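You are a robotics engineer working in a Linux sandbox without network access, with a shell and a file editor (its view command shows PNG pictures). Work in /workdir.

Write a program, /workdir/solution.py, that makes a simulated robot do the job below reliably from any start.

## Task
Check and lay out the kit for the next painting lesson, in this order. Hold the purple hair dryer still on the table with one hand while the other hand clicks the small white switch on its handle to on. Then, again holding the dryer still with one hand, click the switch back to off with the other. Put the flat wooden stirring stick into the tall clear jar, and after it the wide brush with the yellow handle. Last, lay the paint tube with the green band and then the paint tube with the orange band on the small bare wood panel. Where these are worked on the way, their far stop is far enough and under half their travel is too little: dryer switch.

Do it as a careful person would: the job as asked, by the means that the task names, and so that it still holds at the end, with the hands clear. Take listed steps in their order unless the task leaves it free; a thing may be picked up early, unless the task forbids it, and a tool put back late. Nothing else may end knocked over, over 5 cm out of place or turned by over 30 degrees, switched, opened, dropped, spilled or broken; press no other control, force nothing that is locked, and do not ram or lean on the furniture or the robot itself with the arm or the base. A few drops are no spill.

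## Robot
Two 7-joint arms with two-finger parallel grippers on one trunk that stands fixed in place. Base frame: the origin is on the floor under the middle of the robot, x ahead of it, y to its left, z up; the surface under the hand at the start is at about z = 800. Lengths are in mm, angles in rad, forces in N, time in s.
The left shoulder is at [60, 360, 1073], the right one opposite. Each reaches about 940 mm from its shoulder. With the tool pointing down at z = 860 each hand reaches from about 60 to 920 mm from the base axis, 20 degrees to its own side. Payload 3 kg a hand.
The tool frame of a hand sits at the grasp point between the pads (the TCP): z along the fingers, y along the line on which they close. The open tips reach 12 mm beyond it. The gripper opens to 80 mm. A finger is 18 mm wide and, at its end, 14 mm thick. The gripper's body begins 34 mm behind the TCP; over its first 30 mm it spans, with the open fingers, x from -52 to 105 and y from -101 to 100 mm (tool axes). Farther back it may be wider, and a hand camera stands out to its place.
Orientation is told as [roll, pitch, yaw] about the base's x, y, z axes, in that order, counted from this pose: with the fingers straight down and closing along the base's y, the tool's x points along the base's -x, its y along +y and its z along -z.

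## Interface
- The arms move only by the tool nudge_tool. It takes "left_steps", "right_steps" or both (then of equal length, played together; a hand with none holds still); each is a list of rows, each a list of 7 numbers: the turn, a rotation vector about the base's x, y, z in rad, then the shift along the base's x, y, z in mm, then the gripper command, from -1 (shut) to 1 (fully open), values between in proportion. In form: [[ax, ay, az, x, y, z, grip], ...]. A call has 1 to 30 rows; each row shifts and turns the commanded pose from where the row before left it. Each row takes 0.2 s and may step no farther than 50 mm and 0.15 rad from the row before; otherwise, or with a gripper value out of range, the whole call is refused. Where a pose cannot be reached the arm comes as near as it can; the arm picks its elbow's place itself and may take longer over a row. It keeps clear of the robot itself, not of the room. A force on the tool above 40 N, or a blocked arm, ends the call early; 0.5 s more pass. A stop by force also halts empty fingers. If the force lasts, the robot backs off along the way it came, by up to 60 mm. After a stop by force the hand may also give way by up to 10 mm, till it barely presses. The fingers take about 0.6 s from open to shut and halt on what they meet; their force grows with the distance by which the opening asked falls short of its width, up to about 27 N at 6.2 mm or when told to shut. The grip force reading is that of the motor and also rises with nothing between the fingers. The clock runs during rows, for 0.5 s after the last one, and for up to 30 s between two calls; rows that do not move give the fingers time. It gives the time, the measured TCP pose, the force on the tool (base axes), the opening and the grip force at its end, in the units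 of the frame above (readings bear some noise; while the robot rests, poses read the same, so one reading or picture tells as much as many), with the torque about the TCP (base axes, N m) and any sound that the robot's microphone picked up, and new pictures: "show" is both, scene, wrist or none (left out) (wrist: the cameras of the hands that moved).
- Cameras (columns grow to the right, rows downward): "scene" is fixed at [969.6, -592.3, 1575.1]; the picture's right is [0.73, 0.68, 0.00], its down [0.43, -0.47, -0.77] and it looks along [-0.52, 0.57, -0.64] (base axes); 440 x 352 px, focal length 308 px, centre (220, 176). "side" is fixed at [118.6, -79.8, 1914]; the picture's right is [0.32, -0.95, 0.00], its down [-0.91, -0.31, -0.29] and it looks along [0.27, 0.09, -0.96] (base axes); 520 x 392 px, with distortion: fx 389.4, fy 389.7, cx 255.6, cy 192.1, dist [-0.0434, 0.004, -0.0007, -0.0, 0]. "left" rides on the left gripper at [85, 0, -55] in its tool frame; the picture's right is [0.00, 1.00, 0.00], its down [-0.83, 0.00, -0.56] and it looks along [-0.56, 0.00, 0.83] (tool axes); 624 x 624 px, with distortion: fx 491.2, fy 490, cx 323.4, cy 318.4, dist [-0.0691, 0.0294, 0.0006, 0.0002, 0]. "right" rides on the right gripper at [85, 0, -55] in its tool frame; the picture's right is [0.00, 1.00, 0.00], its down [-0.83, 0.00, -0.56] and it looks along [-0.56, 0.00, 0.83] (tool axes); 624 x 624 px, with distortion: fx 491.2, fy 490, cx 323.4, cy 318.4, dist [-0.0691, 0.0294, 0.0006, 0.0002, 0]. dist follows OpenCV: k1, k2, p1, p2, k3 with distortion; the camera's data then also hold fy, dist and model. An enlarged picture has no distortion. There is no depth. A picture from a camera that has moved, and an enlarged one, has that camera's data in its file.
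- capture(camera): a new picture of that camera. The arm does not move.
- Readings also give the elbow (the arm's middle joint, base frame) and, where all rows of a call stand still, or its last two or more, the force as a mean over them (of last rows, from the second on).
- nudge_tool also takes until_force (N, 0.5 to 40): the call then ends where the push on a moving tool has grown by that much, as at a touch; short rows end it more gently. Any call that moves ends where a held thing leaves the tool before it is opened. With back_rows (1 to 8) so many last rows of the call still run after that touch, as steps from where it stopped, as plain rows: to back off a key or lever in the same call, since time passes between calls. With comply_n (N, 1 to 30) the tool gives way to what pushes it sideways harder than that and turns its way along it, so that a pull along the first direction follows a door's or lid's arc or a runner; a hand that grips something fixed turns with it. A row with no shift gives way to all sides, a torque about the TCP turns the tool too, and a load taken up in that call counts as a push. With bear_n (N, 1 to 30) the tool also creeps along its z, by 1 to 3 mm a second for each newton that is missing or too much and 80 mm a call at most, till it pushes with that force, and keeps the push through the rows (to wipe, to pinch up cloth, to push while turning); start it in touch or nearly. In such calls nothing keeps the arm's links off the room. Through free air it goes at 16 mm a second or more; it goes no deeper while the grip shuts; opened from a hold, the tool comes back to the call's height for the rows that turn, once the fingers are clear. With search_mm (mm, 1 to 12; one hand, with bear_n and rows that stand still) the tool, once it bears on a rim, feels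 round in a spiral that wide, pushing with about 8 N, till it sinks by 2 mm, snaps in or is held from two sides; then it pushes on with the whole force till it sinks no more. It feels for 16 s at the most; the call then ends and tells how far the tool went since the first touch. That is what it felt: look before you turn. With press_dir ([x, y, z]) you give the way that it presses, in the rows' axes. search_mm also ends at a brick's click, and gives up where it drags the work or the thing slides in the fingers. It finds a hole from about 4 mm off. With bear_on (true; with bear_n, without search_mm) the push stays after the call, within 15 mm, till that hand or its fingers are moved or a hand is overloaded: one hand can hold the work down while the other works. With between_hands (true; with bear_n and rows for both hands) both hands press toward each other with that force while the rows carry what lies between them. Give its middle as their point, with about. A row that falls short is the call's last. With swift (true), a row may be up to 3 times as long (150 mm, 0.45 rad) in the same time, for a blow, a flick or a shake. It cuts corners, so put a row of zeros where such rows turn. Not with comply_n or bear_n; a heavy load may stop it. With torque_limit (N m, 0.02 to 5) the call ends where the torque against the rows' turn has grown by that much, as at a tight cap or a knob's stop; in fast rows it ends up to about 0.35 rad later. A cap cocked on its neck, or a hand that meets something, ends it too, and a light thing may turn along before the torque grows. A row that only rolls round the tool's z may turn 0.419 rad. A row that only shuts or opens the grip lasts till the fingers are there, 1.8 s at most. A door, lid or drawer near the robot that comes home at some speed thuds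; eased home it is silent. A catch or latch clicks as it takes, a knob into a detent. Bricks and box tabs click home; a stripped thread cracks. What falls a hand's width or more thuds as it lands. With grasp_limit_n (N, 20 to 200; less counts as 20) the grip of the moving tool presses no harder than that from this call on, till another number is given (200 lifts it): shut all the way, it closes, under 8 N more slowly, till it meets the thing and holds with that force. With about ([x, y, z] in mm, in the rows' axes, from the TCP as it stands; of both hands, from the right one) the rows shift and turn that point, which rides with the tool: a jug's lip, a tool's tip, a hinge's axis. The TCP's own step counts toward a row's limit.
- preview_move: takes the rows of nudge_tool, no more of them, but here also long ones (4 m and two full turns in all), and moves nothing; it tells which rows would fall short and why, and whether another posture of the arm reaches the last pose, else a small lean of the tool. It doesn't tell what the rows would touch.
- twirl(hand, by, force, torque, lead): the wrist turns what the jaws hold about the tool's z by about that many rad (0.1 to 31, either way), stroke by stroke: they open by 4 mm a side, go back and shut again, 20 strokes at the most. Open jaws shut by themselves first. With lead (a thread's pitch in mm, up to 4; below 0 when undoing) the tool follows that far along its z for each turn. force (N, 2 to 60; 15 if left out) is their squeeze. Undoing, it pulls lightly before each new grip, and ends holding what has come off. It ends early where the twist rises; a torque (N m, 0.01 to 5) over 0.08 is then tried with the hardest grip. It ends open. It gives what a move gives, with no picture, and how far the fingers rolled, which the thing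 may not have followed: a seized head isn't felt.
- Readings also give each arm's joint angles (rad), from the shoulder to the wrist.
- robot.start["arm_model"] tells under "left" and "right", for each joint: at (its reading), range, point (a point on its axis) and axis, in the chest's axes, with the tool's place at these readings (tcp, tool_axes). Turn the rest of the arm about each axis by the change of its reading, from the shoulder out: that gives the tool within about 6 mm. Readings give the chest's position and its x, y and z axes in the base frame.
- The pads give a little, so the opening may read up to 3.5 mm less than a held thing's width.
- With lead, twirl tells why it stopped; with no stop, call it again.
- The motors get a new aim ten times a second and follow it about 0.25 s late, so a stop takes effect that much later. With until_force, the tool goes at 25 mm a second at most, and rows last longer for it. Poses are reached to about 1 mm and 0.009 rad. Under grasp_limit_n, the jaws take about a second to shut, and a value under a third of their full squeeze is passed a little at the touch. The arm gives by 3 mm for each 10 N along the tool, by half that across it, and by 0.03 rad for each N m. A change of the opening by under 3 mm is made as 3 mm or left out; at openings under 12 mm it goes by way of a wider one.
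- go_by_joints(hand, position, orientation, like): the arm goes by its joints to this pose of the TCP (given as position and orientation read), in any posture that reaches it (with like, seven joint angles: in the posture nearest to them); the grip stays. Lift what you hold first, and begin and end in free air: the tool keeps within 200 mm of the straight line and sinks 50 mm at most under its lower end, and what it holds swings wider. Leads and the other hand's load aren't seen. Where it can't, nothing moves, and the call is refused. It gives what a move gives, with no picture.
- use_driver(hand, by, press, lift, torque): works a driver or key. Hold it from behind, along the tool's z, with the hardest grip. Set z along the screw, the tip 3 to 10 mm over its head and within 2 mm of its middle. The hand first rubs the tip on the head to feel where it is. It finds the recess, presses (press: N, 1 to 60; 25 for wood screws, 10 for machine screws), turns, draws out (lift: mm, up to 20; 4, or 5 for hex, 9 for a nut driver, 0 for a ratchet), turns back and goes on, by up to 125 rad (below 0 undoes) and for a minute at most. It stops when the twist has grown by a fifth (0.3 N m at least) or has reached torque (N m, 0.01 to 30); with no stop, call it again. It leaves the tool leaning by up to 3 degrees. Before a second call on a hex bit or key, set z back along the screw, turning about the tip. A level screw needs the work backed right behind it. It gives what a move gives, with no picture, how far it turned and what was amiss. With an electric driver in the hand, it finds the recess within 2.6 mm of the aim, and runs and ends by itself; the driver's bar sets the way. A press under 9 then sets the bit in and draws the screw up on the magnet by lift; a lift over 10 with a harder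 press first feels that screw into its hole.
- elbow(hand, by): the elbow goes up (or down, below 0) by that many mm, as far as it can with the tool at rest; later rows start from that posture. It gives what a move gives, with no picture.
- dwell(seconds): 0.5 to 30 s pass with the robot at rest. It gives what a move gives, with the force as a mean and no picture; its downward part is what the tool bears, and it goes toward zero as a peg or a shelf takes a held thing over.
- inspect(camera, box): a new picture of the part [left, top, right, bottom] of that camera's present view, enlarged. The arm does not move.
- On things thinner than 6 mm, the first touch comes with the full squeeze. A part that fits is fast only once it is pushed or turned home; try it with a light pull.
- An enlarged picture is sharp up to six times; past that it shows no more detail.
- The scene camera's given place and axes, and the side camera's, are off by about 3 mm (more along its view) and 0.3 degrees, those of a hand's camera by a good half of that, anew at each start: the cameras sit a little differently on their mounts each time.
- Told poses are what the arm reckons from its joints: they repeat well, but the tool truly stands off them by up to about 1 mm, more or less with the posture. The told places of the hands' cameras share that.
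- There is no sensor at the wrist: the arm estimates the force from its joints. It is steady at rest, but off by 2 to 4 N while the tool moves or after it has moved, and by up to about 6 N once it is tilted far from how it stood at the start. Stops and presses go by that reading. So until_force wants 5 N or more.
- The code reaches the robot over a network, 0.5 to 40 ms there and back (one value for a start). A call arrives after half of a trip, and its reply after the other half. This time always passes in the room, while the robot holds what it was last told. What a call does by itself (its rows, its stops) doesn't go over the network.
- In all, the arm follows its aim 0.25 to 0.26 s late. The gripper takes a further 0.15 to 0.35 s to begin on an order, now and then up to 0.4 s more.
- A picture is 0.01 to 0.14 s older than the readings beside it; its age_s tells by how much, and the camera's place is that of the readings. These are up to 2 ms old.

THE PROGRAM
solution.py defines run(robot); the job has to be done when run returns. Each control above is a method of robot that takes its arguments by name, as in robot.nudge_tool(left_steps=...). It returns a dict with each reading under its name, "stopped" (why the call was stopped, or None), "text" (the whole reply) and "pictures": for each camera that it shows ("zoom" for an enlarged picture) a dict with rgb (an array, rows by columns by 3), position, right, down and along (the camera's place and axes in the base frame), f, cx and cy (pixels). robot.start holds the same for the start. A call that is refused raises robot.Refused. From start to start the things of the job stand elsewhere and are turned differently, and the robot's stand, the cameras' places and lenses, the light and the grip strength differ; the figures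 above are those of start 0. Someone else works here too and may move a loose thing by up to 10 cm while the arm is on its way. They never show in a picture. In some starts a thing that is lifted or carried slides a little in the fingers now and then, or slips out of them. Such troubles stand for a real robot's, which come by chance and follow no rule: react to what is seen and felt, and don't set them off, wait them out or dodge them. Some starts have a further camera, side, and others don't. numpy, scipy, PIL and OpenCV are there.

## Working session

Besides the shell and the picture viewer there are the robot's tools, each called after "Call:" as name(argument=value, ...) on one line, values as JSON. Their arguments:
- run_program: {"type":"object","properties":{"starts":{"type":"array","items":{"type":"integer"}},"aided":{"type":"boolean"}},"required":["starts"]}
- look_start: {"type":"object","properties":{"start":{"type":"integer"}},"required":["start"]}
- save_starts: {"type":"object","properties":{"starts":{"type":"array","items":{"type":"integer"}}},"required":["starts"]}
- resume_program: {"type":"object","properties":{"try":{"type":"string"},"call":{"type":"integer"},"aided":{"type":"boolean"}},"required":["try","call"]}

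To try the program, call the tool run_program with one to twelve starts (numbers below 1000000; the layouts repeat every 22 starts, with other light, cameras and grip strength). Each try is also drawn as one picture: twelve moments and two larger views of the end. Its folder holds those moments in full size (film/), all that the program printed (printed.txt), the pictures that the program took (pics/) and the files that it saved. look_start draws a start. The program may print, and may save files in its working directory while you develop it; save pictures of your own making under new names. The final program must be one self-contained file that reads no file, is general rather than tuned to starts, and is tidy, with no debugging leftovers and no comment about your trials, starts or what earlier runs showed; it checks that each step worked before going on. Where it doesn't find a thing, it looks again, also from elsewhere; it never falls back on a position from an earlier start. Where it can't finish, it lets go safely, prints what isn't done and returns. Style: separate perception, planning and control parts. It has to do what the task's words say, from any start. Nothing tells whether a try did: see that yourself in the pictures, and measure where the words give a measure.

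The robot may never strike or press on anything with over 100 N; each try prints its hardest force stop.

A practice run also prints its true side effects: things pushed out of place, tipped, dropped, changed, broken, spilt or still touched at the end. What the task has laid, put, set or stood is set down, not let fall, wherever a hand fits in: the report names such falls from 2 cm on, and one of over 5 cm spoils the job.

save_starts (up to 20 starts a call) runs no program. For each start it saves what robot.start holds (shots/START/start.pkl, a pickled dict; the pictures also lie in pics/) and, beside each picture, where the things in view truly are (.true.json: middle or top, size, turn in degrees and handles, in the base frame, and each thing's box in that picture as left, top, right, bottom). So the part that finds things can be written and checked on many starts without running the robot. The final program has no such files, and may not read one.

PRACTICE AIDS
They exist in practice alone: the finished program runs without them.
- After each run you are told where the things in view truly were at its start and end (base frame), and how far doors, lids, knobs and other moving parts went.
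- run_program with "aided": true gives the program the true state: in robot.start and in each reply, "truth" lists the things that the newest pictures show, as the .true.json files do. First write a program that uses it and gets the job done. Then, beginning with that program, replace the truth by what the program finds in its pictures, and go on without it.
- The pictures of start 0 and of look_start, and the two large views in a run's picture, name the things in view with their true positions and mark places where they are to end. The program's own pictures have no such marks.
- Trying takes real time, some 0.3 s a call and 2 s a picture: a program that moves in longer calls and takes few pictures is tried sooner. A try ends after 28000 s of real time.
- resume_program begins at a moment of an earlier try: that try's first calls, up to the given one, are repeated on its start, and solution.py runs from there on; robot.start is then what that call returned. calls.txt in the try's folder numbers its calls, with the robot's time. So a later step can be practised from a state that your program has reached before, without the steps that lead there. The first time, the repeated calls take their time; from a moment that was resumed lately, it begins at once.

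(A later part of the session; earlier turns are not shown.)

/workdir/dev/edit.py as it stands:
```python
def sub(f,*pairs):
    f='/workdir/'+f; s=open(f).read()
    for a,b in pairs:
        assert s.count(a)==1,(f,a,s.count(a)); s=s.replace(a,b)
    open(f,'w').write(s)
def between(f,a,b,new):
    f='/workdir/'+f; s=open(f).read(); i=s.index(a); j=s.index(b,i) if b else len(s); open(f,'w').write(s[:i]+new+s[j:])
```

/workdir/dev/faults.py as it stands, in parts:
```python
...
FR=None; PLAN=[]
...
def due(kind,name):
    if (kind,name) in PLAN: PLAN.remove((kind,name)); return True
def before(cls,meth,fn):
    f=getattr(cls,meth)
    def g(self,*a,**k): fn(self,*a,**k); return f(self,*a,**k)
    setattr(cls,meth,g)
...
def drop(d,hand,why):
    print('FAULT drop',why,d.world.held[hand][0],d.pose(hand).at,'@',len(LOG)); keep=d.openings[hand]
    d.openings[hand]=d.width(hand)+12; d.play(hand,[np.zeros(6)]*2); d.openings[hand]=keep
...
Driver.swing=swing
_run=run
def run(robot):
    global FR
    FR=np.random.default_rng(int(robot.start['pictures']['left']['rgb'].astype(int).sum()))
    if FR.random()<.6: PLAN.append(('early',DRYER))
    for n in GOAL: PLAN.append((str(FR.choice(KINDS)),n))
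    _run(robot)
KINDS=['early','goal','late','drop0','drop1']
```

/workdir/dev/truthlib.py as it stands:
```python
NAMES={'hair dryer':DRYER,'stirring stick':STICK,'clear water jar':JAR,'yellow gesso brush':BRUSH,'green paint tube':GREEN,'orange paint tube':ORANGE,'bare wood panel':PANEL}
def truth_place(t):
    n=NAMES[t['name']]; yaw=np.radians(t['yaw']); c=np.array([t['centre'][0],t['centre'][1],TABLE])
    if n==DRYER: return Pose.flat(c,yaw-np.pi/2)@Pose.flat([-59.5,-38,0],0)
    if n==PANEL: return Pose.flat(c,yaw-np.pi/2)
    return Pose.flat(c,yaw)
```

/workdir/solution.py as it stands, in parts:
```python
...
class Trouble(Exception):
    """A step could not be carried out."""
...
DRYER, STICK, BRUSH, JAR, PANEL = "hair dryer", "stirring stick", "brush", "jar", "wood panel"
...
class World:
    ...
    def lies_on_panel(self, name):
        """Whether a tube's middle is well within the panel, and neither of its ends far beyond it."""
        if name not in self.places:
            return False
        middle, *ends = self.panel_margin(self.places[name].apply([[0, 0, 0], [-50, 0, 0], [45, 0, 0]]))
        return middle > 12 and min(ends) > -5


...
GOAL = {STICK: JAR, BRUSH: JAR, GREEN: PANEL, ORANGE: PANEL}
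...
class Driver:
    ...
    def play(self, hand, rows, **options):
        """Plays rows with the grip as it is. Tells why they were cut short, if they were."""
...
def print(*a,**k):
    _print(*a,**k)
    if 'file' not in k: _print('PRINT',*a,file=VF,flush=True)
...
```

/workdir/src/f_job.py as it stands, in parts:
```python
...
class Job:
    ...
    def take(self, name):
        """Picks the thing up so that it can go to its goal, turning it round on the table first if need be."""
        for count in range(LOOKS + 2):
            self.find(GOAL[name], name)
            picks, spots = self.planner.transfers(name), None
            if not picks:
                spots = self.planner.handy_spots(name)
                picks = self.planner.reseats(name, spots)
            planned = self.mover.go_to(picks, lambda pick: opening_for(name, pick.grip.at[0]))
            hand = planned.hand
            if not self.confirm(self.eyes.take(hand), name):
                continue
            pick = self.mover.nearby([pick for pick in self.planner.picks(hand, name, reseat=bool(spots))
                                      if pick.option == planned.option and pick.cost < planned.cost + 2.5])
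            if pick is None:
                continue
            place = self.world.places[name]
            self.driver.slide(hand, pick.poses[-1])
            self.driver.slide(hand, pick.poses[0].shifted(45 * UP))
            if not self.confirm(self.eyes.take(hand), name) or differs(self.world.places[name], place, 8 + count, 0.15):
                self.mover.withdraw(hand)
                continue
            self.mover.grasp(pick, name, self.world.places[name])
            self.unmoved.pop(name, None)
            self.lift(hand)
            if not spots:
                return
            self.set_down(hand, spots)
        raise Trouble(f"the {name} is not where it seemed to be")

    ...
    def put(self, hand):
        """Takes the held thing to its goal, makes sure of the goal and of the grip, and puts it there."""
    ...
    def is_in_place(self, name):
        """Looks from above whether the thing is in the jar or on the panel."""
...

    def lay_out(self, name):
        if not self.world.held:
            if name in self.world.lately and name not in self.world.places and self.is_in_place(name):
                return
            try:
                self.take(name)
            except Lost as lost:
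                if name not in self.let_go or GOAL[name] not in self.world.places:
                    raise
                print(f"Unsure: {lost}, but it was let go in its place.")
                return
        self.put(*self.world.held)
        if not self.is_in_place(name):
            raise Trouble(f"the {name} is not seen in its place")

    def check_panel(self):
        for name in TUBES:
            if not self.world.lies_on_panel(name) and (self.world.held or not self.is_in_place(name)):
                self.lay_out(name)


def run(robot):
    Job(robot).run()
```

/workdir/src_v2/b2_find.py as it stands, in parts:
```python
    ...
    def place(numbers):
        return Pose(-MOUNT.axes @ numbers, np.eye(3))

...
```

```bash
cd /workdir && cat > /tmp/e.py <<'EOF'
exec(open('dev/edit.py').read())
between('src/f_job.py','    def lay_out(self','    def check_panel','''    def lay_out(self, name):
        """Puts a thing in its place. A tube that has fallen onto the panel is laid anew, if a hand can get to it."""
        if not self.world.held:
            may_be_there = name in self.let_go or (GOAL[name] == JAR and name in self.world.lately)
            if may_be_there and name not in self.world.places and self.is_in_place(name):
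                return
            try:
                self.take(name)
            except OutOfReach:
                if name in TUBES and self.world.lies_on_panel(name):
                    return
                raise
            except Lost as lost:
                if name not in self.let_go or GOAL[name] not in self.world.places:
                    raise
                print(f"Unsure: {lost}, but it was let go in its place.")
                return
        self.put(*self.world.held)
        if not self.is_in_place(name):
            raise Trouble(f"the {name} is not seen in its place")

''')
sub('src/f_job.py',("""            self.unmoved.pop(name, None)
""","""            self.unmoved.pop(name, None)
            self.let_go.discard(name)
"""))
sub('dev/faults.py',("_run=run\n","""def over(M,hand,poses):
    d=M.driver
    if due('drop2',d.world.held[hand][0]): drop(d,hand,'over goal'); d.play(hand,[np.zeros(6)])
before(Mover,'lay',over); before(Mover,'stand_in_jar',over)
_run=run
"""),("KINDS=['early','goal','late','drop0','drop1']","KINDS=['drop2']"),("if FR.random()<.6:","if FR.random()<0:"))
EOF
python /tmp/e.py && dev/build.sh && cat dev/faults.py >> solution.py
```

```text
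2180 solution.py
```

Call:
run_program(starts=[110018,110019,110020,110021], aided=true)

```text
start 110018: the program ran to its end; ended at 307 s after 194 calls; force stops 0; side effects: green tube was dropped, not set down; orange tube was dropped, not set down; green paint tube was let fall 9 cm into its place; orange paint tube was let fall 9 cm into its place; picture: runs/025_start110018/film.png
truly, at the start (base frame, mm): hair dryer middle [546.0, -58.0, 834.0], turned 173.0 degrees; dryer switch middle [584.0, -53.0, 854.0], slid to -0.0 (shut 0.0, open 13.0); stirring stick middle [537.0, 306.0, 801.0], turned -174.0 degrees; clear water jar middle [547.0, 131.0, 885.0], turned 62.0 degrees; yellow gesso brush middle [390.0, 274.0, 805.0], turned -55.0 degrees; green paint tube middle [365.0, -14.0, 809.0], turned -110.0 degrees; bare wood panel middle [785.0, 4.0, 804.0], turned 92.0 degrees; orange paint tube middle [852.0, -175.0, 810.0], turned -36.0 degrees; hair dryer cord middle [482.0, -272.0, 807.0]; hair dryer plug middle [370.0, -548.0, 930.0], turned -180.0 degrees
truly, at the end (base frame, mm): hair dryer middle [546.0, -57.0, 834.0], turned 174.0 degrees; dryer switch middle [584.0, -52.0, 854.0], slid to -0.0 (shut 0.0, open 13.0); stirring stick middle [554.0, 115.0, 875.0], turned 135.0 degrees; clear water jar middle [547.0, 131.0, 885.0], turned 62.0 degrees; yellow gesso brush middle [556.0, 116.0, 899.0], turned 125.0 degrees; green paint tube middle [786.0, -25.0, 818.0], turned 2.0 degrees; bare wood panel middle [785.0, 4.0, 804.0], turned 92.0 degrees; orange paint tube middle [785.0, 30.0, 819.0], turned 1.0 degrees
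truly, parts that move: dryer switch slides from 0 (shut) to 13 (open) mm: -0 at the start, -0 to 13 on the way, -0 at the end
FAULT drop over goal stirring stick [ 544.   133.5 1135.6] @ 58
Trouble while trying to put the stirring stick into the jar: the stirring stick slipped out of the left hand
grip x-80 z13 p0.10 r0.00 s+1 -> x-84 z11 p0.10 r0.00 s+1 @ 84
FAULT drop over goal brush [ 537.9  140.3 1174.6] @ 84
Trouble while trying to put the brush into the jar: the brush slipped out of the right hand
FAULT drop over goal green paint tube [807.1 -24.6 928.8] @ 110
Trouble while trying to put the green paint tube on the wood panel: the green paint tube slipped out of the right hand
seek green paint tube True @ 117
FAULT drop over goal orange paint tube [796.1  33.7 928.4] @ 157
Trouble while trying to put the orange paint tube on the wood panel: the orange paint tube slipped out of the right hand
seek orange paint tube True @ 165
Done.

start 110019: the program ran to its end; ended at 313 s after 196 calls; force stops 0; side effects: orange tube was dropped, not set down; orange paint tube was let fall 10 cm into its place; picture: runs/025_start110019/film.png
truly, at the start (base frame, mm): hair dryer middle [640.0, -144.0, 835.0], turned 90.0 degrees; dryer switch middle [649.0, -182.0, 855.0], slid to 0.0 (shut 0.0, open 13.0); stirring stick middle [501.0, -7.0, 801.0], turned 119.0 degrees; clear water jar middle [542.0, 320.0, 885.0], turned -73.0 degrees; yellow gesso brush middle [431.0, 236.0, 805.0], turned 91.0 degrees; green paint tube middle [428.0, -153.0, 809.0], turned 129.0 degrees; bare wood panel middle [750.0, 0.0, 804.0], turned 90.0 degrees; orange paint tube middle [832.0, -143.0, 810.0], turned -11.0 degrees
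truly, at the end (base frame, mm): hair dryer middle [640.0, -144.0, 835.0], turned 90.0 degrees; dryer switch middle [649.0, -182.0, 855.0], slid to -0.0 (shut 0.0, open 13.0); stirring stick middle [529.0, 314.0, 874.0], turned -131.0 degrees; clear water jar middle [542.0, 320.0, 885.0], turned -73.0 degrees; yellow gesso brush middle [577.0, 325.0, 903.0], turned -141.0 degrees; green paint tube middle [752.0, 31.0, 818.0], turned -179.0 degrees; bare wood panel middle [750.0, 0.0, 804.0], turned 90.0 degrees; orange paint tube middle [751.0, -29.0, 819.0], turned 0.0 degrees
truly, parts that move: dryer switch slides from 0 (shut) to 13 (open) mm: 0 at the start, 0 to 13 on the way, -0 at the end
FAULT drop over goal stirring stick [ 541.7  319.8 1135.9] @ 59
Trouble while trying to put the stirring stick into the jar: the stirring stick slipped out of the right hand
FAULT drop over goal brush [ 511.5  307.1 1162.2] @ 87
Trouble while trying to put the brush into the jar: the brush slipped out of the left hand
FAULT drop over goal green paint tube [730.7 -29.1 927.4] @ 112
Trouble while trying to put the green paint tube on the wood panel: the green paint tube slipped out of the left hand
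seek green paint tube True @ 119
FAULT drop over goal orange paint tube [769.3 -29.8 930.1] @ 161
Trouble while trying to put the orange paint tube on the wood panel: the orange paint tube slipped out of the right hand
seek orange paint tube True @ 168
Done.

start 110020: the program ran to its end; ended at 316 s after 194 calls; force stops 0; side effects: orange tube was dropped, not set down; green tube was dropped, not set down; green paint tube was let fall 9 cm into its place; orange paint tube was let fall 9 cm into its place; picture: runs/025_start110020/film.png
truly, at the start (base frame, mm): hair dryer middle [438.0, -196.0, 834.0], turned -90.0 degrees; stirring stick middle [423.0, -6.0, 801.0], turned -164.0 degrees; clear water jar middle [269.0, 275.0, 885.0], turned -108.0 degrees; yellow gesso brush middle [253.0, 73.0, 805.0], turned 94.0 degrees; green paint tube middle [256.0, -168.0, 809.0], turned -78.0 degrees; bare wood panel middle [650.0, -50.0, 804.0], turned 90.0 degrees; orange paint tube middle [699.0, -254.0, 810.0], turned -112.0 degrees
truly, at the end (base frame, mm): hair dryer middle [435.0, -197.0, 832.0], turned -89.0 degrees; dryer switch middle [424.0, -159.0, 850.0], slid to -0.0 (shut 0.0, open 13.0); stirring stick middle [264.0, 257.0, 876.0], turned 78.0 degrees; clear water jar middle [269.0, 275.0, 885.0], turned -108.0 degrees; yellow gesso brush middle [268.0, 256.0, 900.0], turned 96.0 degrees; green paint tube middle [650.0, -80.0, 818.0], turned -1.0 degrees; bare wood panel middle [650.0, -50.0, 804.0], turned 90.0 degrees; orange paint tube middle [650.0, -22.0, 819.0], turned -180.0 degrees
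truly, parts that move: dryer switch slides from 0 (shut) to 13 (open) mm: -0 at the start, -0 to 13 on the way, -0 at the end
FAULT drop over goal stirring stick [ 268.8  277.4 1135.8] @ 58
Trouble while trying to put the stirring stick into the jar: the stirring stick slipped out of the right hand
FAULT drop over goal brush [ 259.3  274.5 1165.2] @ 86
Trouble while trying to put the brush into the jar: the brush slipped out of the left hand
FAULT drop over goal green paint tube [683.4 -81.8 929.7] @ 113
Trouble while trying to put the green paint tube on the wood panel: the green paint tube slipped out of the left hand
seek green paint tube True @ 120
FAULT drop over goal orange paint tube [630.5 -20.  926.1] @ 162
Trouble while trying to put the orange paint tube on the wood panel: the orange paint tube slipped out of the right hand
seek orange paint tube True @ 169
Done.

start 110021: the program ran to its end; ended at 329 s after 205 calls; force stops 0; side effects: orange tube was dropped, not set down; orange paint tube was let fall 10 cm into its place; picture: runs/025_start110021/film.png
truly, at the start (base frame, mm): hair dryer middle [640.0, -94.0, 835.0], turned 90.0 degrees; dryer switch middle [649.0, -132.0, 855.0], slid to 0.0 (shut 0.0, open 13.0); stirring stick middle [497.0, 59.0, 801.0], turned -31.0 degrees; clear water jar middle [454.0, 427.0, 885.0], turned -14.0 degrees; yellow gesso brush middle [352.0, 85.0, 805.0], turned 86.0 degrees; green paint tube middle [454.0, -131.0, 809.0], turned -83.0 degrees; bare wood panel middle [750.0, 50.0, 804.0], turned 90.0 degrees; orange paint tube middle [728.0, -275.0, 810.0], turned -9.0 degrees; hair dryer cord middle [515.0, -317.0, 807.0]
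truly, at the end (base frame, mm): hair dryer middle [641.0, -94.0, 835.0], turned 90.0 degrees; dryer switch middle [650.0, -132.0, 855.0], slid to 0.0 (shut 0.0, open 13.0); stirring stick middle [464.0, 421.0, 871.0], turned 85.0 degrees; clear water jar middle [454.0, 427.0, 885.0], turned -14.0 degrees; yellow gesso brush middle [431.0, 407.0, 903.0], turned 74.0 degrees; green paint tube middle [749.0, 80.0, 818.0], turned -179.0 degrees; bare wood panel middle [750.0, 50.0, 804.0], turned 90.0 degrees; orange paint tube middle [752.0, 24.0, 819.0], turned -1.0 degrees
truly, parts that move: dryer switch slides from 0 (shut) to 13 (open) mm: 0 at the start, 0 to 13 on the way, 0 at the end
FAULT drop over goal stirring stick [ 453.5  427.  1135.4] @ 59
Trouble while trying to put the stirring stick into the jar: the stirring stick slipped out of the right hand
FAULT drop over goal brush [ 444.5  423.7 1164.9] @ 86
Trouble while trying to put the brush into the jar: the brush slipped out of the left hand
REFUSED go_by_joints was refused: it found no way there; nothing moved
FAULT drop over goal green paint tube [729.2  20.9 929. ] @ 118
Trouble while trying to put the green paint tube on the wood panel: the green paint tube slipped out of the right hand
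seek green paint tube True @ 125
FAULT drop over goal orange paint tube [771.   21.7 928.2] @ 168
Trouble while trying to put the orange paint tube on the wood panel: the orange paint tube slipped out of the right hand
seek orange paint tube True @ 175
Done.
```

```bash
cd /workdir && ls && cat dev/build.sh && wc -l src/*.py && ls runs | tail -5
```

```text
dev
pics
runs
shots
solution.py
src
src_v1
src_v2
src_v3
src_v4
src_v5
start0
tmp
#!/bin/bash
cd /workdir
if [ "$1" = final ]; then cat src/[a-f]*.py > solution.py; else cat src/[a-f]*.py dev/truthlib.py dev/logwrap.py > solution.py; fi
python -c "import ast;ast.parse(open('solution.py').read())" && wc -l solution.py
   161 src/a1_head.py
    87 src/a2_parts.py
    65 src/b0_world.py
   217 src/b1_view.py
   206 src/b2_find.py
   137 src/b3_eyes.py
   200 src/c_plan.py
   434 src/d_task.py
   262 src/e_ctrl.py
   327 src/f_job.py
  2096 total
024_start92403
025_start110018
025_start110019
025_start110020
025_start110021
```

```bash
cd /workdir && cat src/f_job.py
```

```text
# ======================================================================================
# The job
# ======================================================================================

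ATTEMPTS = 7
LOOKS = 5


class Job:
    """The steps of the job, each checked by a look, and tried again where it went wrong."""

    def __init__(self, robot):
        start = robot.start
        chest = Pose(np.array(start["chest position"]), np.array(start["chest axes"]).T)
        arms = {hand: Arm(start["arm_model"][hand], chest) for hand in HANDS}
        self.world = World()
        self.driver = Driver(robot, arms, self.world)
        self.eyes = Eyes(self.driver, self.world)
        self.planner = Planner(arms, self.world)
        self.mover = Mover(self.driver, self.planner)
        self.was_on = False
        self.let_go = set()     # things that the fingers have let go of in their places
        self.unmoved = {}       # places that a close look failed to bear out, though the thing was still there

    def run(self):
        steps = [("look over the table", self.survey),
                 ("switch the hair dryer on and off again", self.check_dryer, DRYER)]
        steps += [(f"put the {name} {'into' if GOAL[name] == JAR else 'on'} the {GOAL[name]}",
                   functools.partial(self.lay_out, name), name) for name in GOAL]
        steps.append(("make sure that both tubes lie on the panel", self.check_panel))
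        while steps and self.attempt(*steps[0]):
            steps.pop(0)
        self.clear_hands()
        print("Not done: " + "; ".join(title for title, *_ in steps) if steps else "Done.")

    def attempt(self, title, action, name=None):
        """Tries a step a few times. Where there is no way, its thing is sought anew and the margins are narrowed."""
        self.planner.leeway = 0.0
        for _ in range(ATTEMPTS):
            try:
                action()
                return True
            except Trouble as trouble:
                print(f"Trouble while trying to {title}: {trouble}")
                self.recover()
                if isinstance(trouble, OutOfReach):
                    self.world.places.pop(name, None)
                    self.planner.leeway = min(self.planner.leeway + 4, 8)
        return False

    def recover(self):
        """Gets both hands clear of the things, the one with a thing in its fingers last."""
        for hand in sorted(HANDS, key=lambda hand: self.driver.openings[hand] == 0):
            with contextlib.suppress(Trouble):
                self.mover.withdraw(hand)

    def clear_hands(self):
        """Sets down whatever is still held, and takes both arms out of the way."""
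        for hand in list(self.world.held):
            self.attempt("set down what is held", lambda: self.set_down(hand) if hand in self.world.held else None)
        for hand in HANDS + HANDS:
            with contextlib.suppress(Trouble):
                self.mover.rest(hand)

    # ---- looking ----

    def survey(self):
        """Looks at the far and the near half of the table with both hands."""
        views, pictures = {hand: [] for hand in HANDS}, {}
        for x, sides, tilt in ((600, (200, -200), 0.0), (400, (240, -180), 0.35)):
            goals = {hand: Pose(np.array([x, y, TABLE + 450]), turn([0, 1, 0], tilt) @ TOOL_DOWN)
                     for hand, y in zip(HANDS, sides)}
            pictures = self.driver.slide_both(goals, show="wrist")["pictures"]
            for hand in HANDS:
                views[hand].append(self.eyes.develop(hand, pictures[hand]))
        for hand in HANDS:
            self.eyes.calibrate(hand, pictures[hand], views[hand])
        views = [view for pair in zip(*views.values()) for view in pair]
        for name in THINGS:
            self.eyes.seek(views[::-1], name)
        for view in views:
            self.eyes.chart(view)

    def view_of(self, target, distances=(330, 400, 520), leans=(0.0, 0.25, 0.5, 0.8)):
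        """Takes a free hand to where its camera looks down on a point, and takes a picture."""
        stations = cheapest(station for hand in HANDS if hand not in self.world.held
                            for station in self.planner.views(hand, self.driver.joints(hand), target,
                                                              self.planner.scene(hand), distances, leans))
        return self.eyes.take(self.mover.go_to(stations, lambda _: 80.0).hand)

    def look_for(self, name, target):
        with contextlib.suppress(OutOfReach):
            self.eyes.update(self.view_of(np.r_[target[:2], TABLE + 100 * (name == JAR)]), name)

    def find(self, *names):
        """Searches the table for those of the things whose place is not known. A doubtful place gets a second look."""
        places = self.world.places
        for name in names:
            for target in self.planner.search_points(name):
                if name not in places:
                    self.look_for(name, target)
                if name in places and name in self.eyes.doubtful:
                    self.look_for(name, places[name].at)
                if name in places and name not in self.eyes.doubtful:
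                    break
                places.pop(name, None)
            else:
                raise Lost(f"the {name} is nowhere to be seen")

    def confirm(self, view, name):
        """Tells whether to go on toward a thing after this look at it. If not, it has been sought from above."""
        expected = self.world.places[name]
        if self.eyes.update(view, name):
            return True
        if name in self.unmoved and not differs(expected, self.unmoved[name], 12, np.pi):
            self.world.places[name] = expected
            return True
        self.world.places.pop(name, None)
        self.recover()
        self.find(name)
        if not differs(self.world.places[name], expected, 12, np.pi):
            self.unmoved[name] = self.world.places[name]
        return False

    def watch(self, put, goal):
        """The free hand's view of the goal, which the load hides from the hand that carries it."""
        hand, target = other(put.hand), self.world.places[goal].at + (goal == JAR) * 110 * UP
        scene = self.mover.surroundings(hand, self.planner.sweep(put.hand, *put.joints, self.planner.rests[put.hand]))
        stations = self.planner.views(hand, self.driver.joints(hand), target, scene,
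                                      (420, 520, 660), (0.6, 0.4, 0.8, 1.05))
        with contextlib.suppress(OutOfReach):
            self.mover.go_to(stations, lambda _: 80.0, alone=False)
        return self.eyes.take(hand)

    # ---- the dryer ----

    def hold_dryer(self):
        """Grips the dryer where it lies, and returns the station of the hand that holds it."""
        driver = self.driver
        for _ in range(LOOKS):
            self.find(DRYER)
            planned = self.world.places[DRYER]
            hold = self.mover.go_to(self.planner.holds_to_click(), lambda _: DRYER_OPENING)
            hand = hold.hand
            for pose in hold.poses[:0:-1]:
                driver.slide(hand, self.world.places[DRYER] @ planned.inverse() @ pose)
                if not self.confirm(self.eyes.take(hand), DRYER) or differs(self.world.places[DRYER], planned, 15, 0.1):
                    self.mover.withdraw(hand)
                    break
            else:
                hold.poses = [self.world.places[DRYER] @ planned.inverse() @ pose for pose in hold.poses]
                if driver.feel(hand, hold.poses[0], 5.0, 8) > 8:
                    raise Trouble("the fingers met something over the hair dryer")
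                if not 22 < driver.jaws(hand, 0.0, grasp_limit_n=200) < 60:
                    raise Trouble("the fingers did not shut on the hair dryer")
                return hold
        raise Trouble("the hair dryer is not where it seemed to be")

    def see_switch(self, hand, *earlier):
        """Looks at the switch. Returns the view, the pose of the knob's top, and how far it has slid toward on."""
        view = self.eyes.take(hand)
        found = self.eyes.update(view, DRYER) and switch_at([*earlier, view], self.world.places[DRYER])
        if not found:
            raise Trouble("the switch is not to be seen")
        return view, *found

    def set_switch(self, click, holder, on):
        """Slides the switch to on or to off, until a look shows it there."""
        driver, hand, lift = self.driver, click.hand, 0.0
        for _ in range(LOOKS):
            view, knob, slid = self.see_switch(hand)
            if slid > 0.7 * KNOB_TRAVEL if on else slid < 0.3 * KNOB_TRAVEL:
                return
            driver.slide(hand, (knob @ click.grip).shifted(24 * UP), 15.0)
            _, knob, slid = self.see_switch(hand, view)
            if driver.width(holder) < 22:
                raise Trouble("the hair dryer is no longer held")
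            left = KNOB_TRAVEL - slid if on else slid
            way = (KNOB_TRAVEL + 2 if left > 0.7 * KNOB_TRAVEL else left + 3) * knob.axes[:, 0] * (-1 if on else 1)
            width = self.mover.flick(hand, (knob @ click.grip).shifted(lift * UP), way)
            lift += 1.5 if width > KNOB_WIDTH + 2 else -1.2
        raise Trouble("the switch does not move")

    def check_dryer(self):
        driver = self.driver
        hold = self.hold_dryer()
        hand = other(hold.hand)
        click = self.mover.go_to(self.planner.clicks(hand, driver.bulk(hold.hand)), lambda _: KNOB_OPENING, alone=False)
        if not self.was_on:
            self.set_switch(click, hold.hand, on=True)
            self.was_on = True
        self.set_switch(click, hold.hand, on=False)
        driver.slide(hand, click.poses[-1])
        self.mover.rest(hand)
        driver.jaws(hold.hand, DRYER_OPENING)
        for pose in hold.poses[1:]:
            driver.slide(hold.hand, pose)

    # ---- the kit ----

    def take(self, name):
        """Picks the thing up so that it can go to its goal, turning it round on the table first if need be."""
        for count in range(LOOKS + 2):
            self.find(GOAL[name], name)
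            picks, spots = self.planner.transfers(name), None
            if not picks:
                spots = self.planner.handy_spots(name)
                picks = self.planner.reseats(name, spots)
            planned = self.mover.go_to(picks, lambda pick: opening_for(name, pick.grip.at[0]))
            hand = planned.hand
            if not self.confirm(self.eyes.take(hand), name):
                continue
            pick = self.mover.nearby([pick for pick in self.planner.picks(hand, name, reseat=bool(spots))
                                      if pick.option == planned.option and pick.cost < planned.cost + 2.5])
            if pick is None:
                continue
            place = self.world.places[name]
            self.driver.slide(hand, pick.poses[-1])
            self.driver.slide(hand, pick.poses[0].shifted(45 * UP))
            if not self.confirm(self.eyes.take(hand), name) or differs(self.world.places[name], place, 8 + count, 0.15):
                self.mover.withdraw(hand)
                continue
            self.mover.grasp(pick, name, self.world.places[name])
            self.unmoved.pop(name, None)
            self.let_go.discard(name)
            self.lift(hand)
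            if not spots:
                return
            self.set_down(hand, spots)
        raise Trouble(f"the {name} is not where it seemed to be")

    def lift(self, hand):
        """Lifts the gripped thing clear. A tube that has trapped the cord under its belly is laid down again."""
        driver, (name, grip) = self.driver, self.world.held[hand]
        low = driver.pose(hand).shifted((TABLE + grip.at[2] - driver.pose(hand).at[2]) * UP)
        if name in TUBES:
            views = [self.eyes.take(hand).without(self.eyes.carried(), margin=15)]
            driver.shift(hand, 35 * UP, 10.0)
            views.append(self.eyes.take(hand).without(self.eyes.carried(), margin=15))
            if cord_at_jaws(views, driver.pose(hand).at):
                self.world.snags.append((name, grip.at[0]))
                self.mover.lay(hand, raised(low, 45))
                raise Trouble(f"the cord came along with the {name}")
        driver.slide(hand, low.shifted(HOVER * UP))

    def set_down(self, hand, spots=None):
        """Lays the held thing on the bare table."""
        name, grip = self.world.held[hand]
        spots = spots or self.planner.spots(name, self.driver.pose(hand).at)
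        self.mover.lay(hand, self.mover.go_to(self.planner.lays(hand, name, grip, spots)).poses)

    def put(self, hand):
        """Takes the held thing to its goal, makes sure of the goal and of the grip, and puts it there."""
        name = self.world.held[hand][0]
        goal = GOAL[name]
        for _ in range(LOOKS):
            self.find(goal)
            puts = self.planner.puts(hand, *self.world.held[hand])
            if not puts:
                self.set_down(hand)
                raise Trouble(f"the {name} can't get to the {goal} as it is held")
            put = self.mover.go_to(puts)
            views, known = [self.eyes.take(hand)], self.world.places[goal]
            if goal == JAR or self.eyes.share(views[0], goal) < 0.12:
                views.append(self.watch(put, goal))
            if not self.confirm(views[-1], goal):
                continue
            if len(views) > 1 and not differs(self.world.places[goal], known, 7, 0.05):
                self.world.places[goal] = known     # a view from the side is less exact than one from above
            if goal == JAR:
                self.world.held[hand] = name, grip_seen(views, name, self.driver.pose(hand), self.world.held[hand][1])
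            puts = self.planner.puts(hand, *self.world.held[hand])
            put = self.mover.nearby([each for each in puts if each.cost < puts[0].cost + 2.5])
            if put:
                (self.mover.stand_in_jar if goal == JAR else self.mover.lay)(hand, put.poses)
                self.let_go.add(name)
                self.mover.park(other(hand))
                return
        raise Trouble(f"the {goal} is not where it seemed to be")

    def is_in_place(self, name):
        """Looks from above whether the thing is in the jar or on the panel."""
        goal = GOAL[name]
        for distance in (240, 330):
            self.find(goal)
            target = self.world.places[goal].at + (JAR_HEIGHT if goal == JAR else 60) * UP
            view = self.view_of(target, (distance, distance + 60), (0.0, 0.12, 0.3))
            if goal == PANEL and self.eyes.update(view, goal, name):
                return self.world.lies_on_panel(name)
            if goal == JAR and self.eyes.update(view, goal):
                balls = leaning_in_jar(view, name, self.world.places[JAR])
                if balls is not None:
                    self.world.in_jar[name] = balls
                    return True
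        return False

    def lay_out(self, name):
        """Puts a thing in its place. A tube that has fallen onto the panel is laid anew, if a hand can get to it."""
        if not self.world.held:
            may_be_there = name in self.let_go or (GOAL[name] == JAR and name in self.world.lately)
            if may_be_there and name not in self.world.places and self.is_in_place(name):
                return
            try:
                self.take(name)
            except OutOfReach:
                if name in TUBES and self.world.lies_on_panel(name):
                    return
                raise
            except Lost as lost:
                if name not in self.let_go or GOAL[name] not in self.world.places:
                    raise
                print(f"Unsure: {lost}, but it was let go in its place.")
                return
        self.put(*self.world.held)
        if not self.is_in_place(name):
            raise Trouble(f"the {name} is not seen in its place")

    def check_panel(self):
        for name in TUBES:
            if not self.world.lies_on_panel(name) and (self.world.held or not self.is_in_place(name)):
                self.lay_out(name)


def run(robot):
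    Job(robot).run()
```

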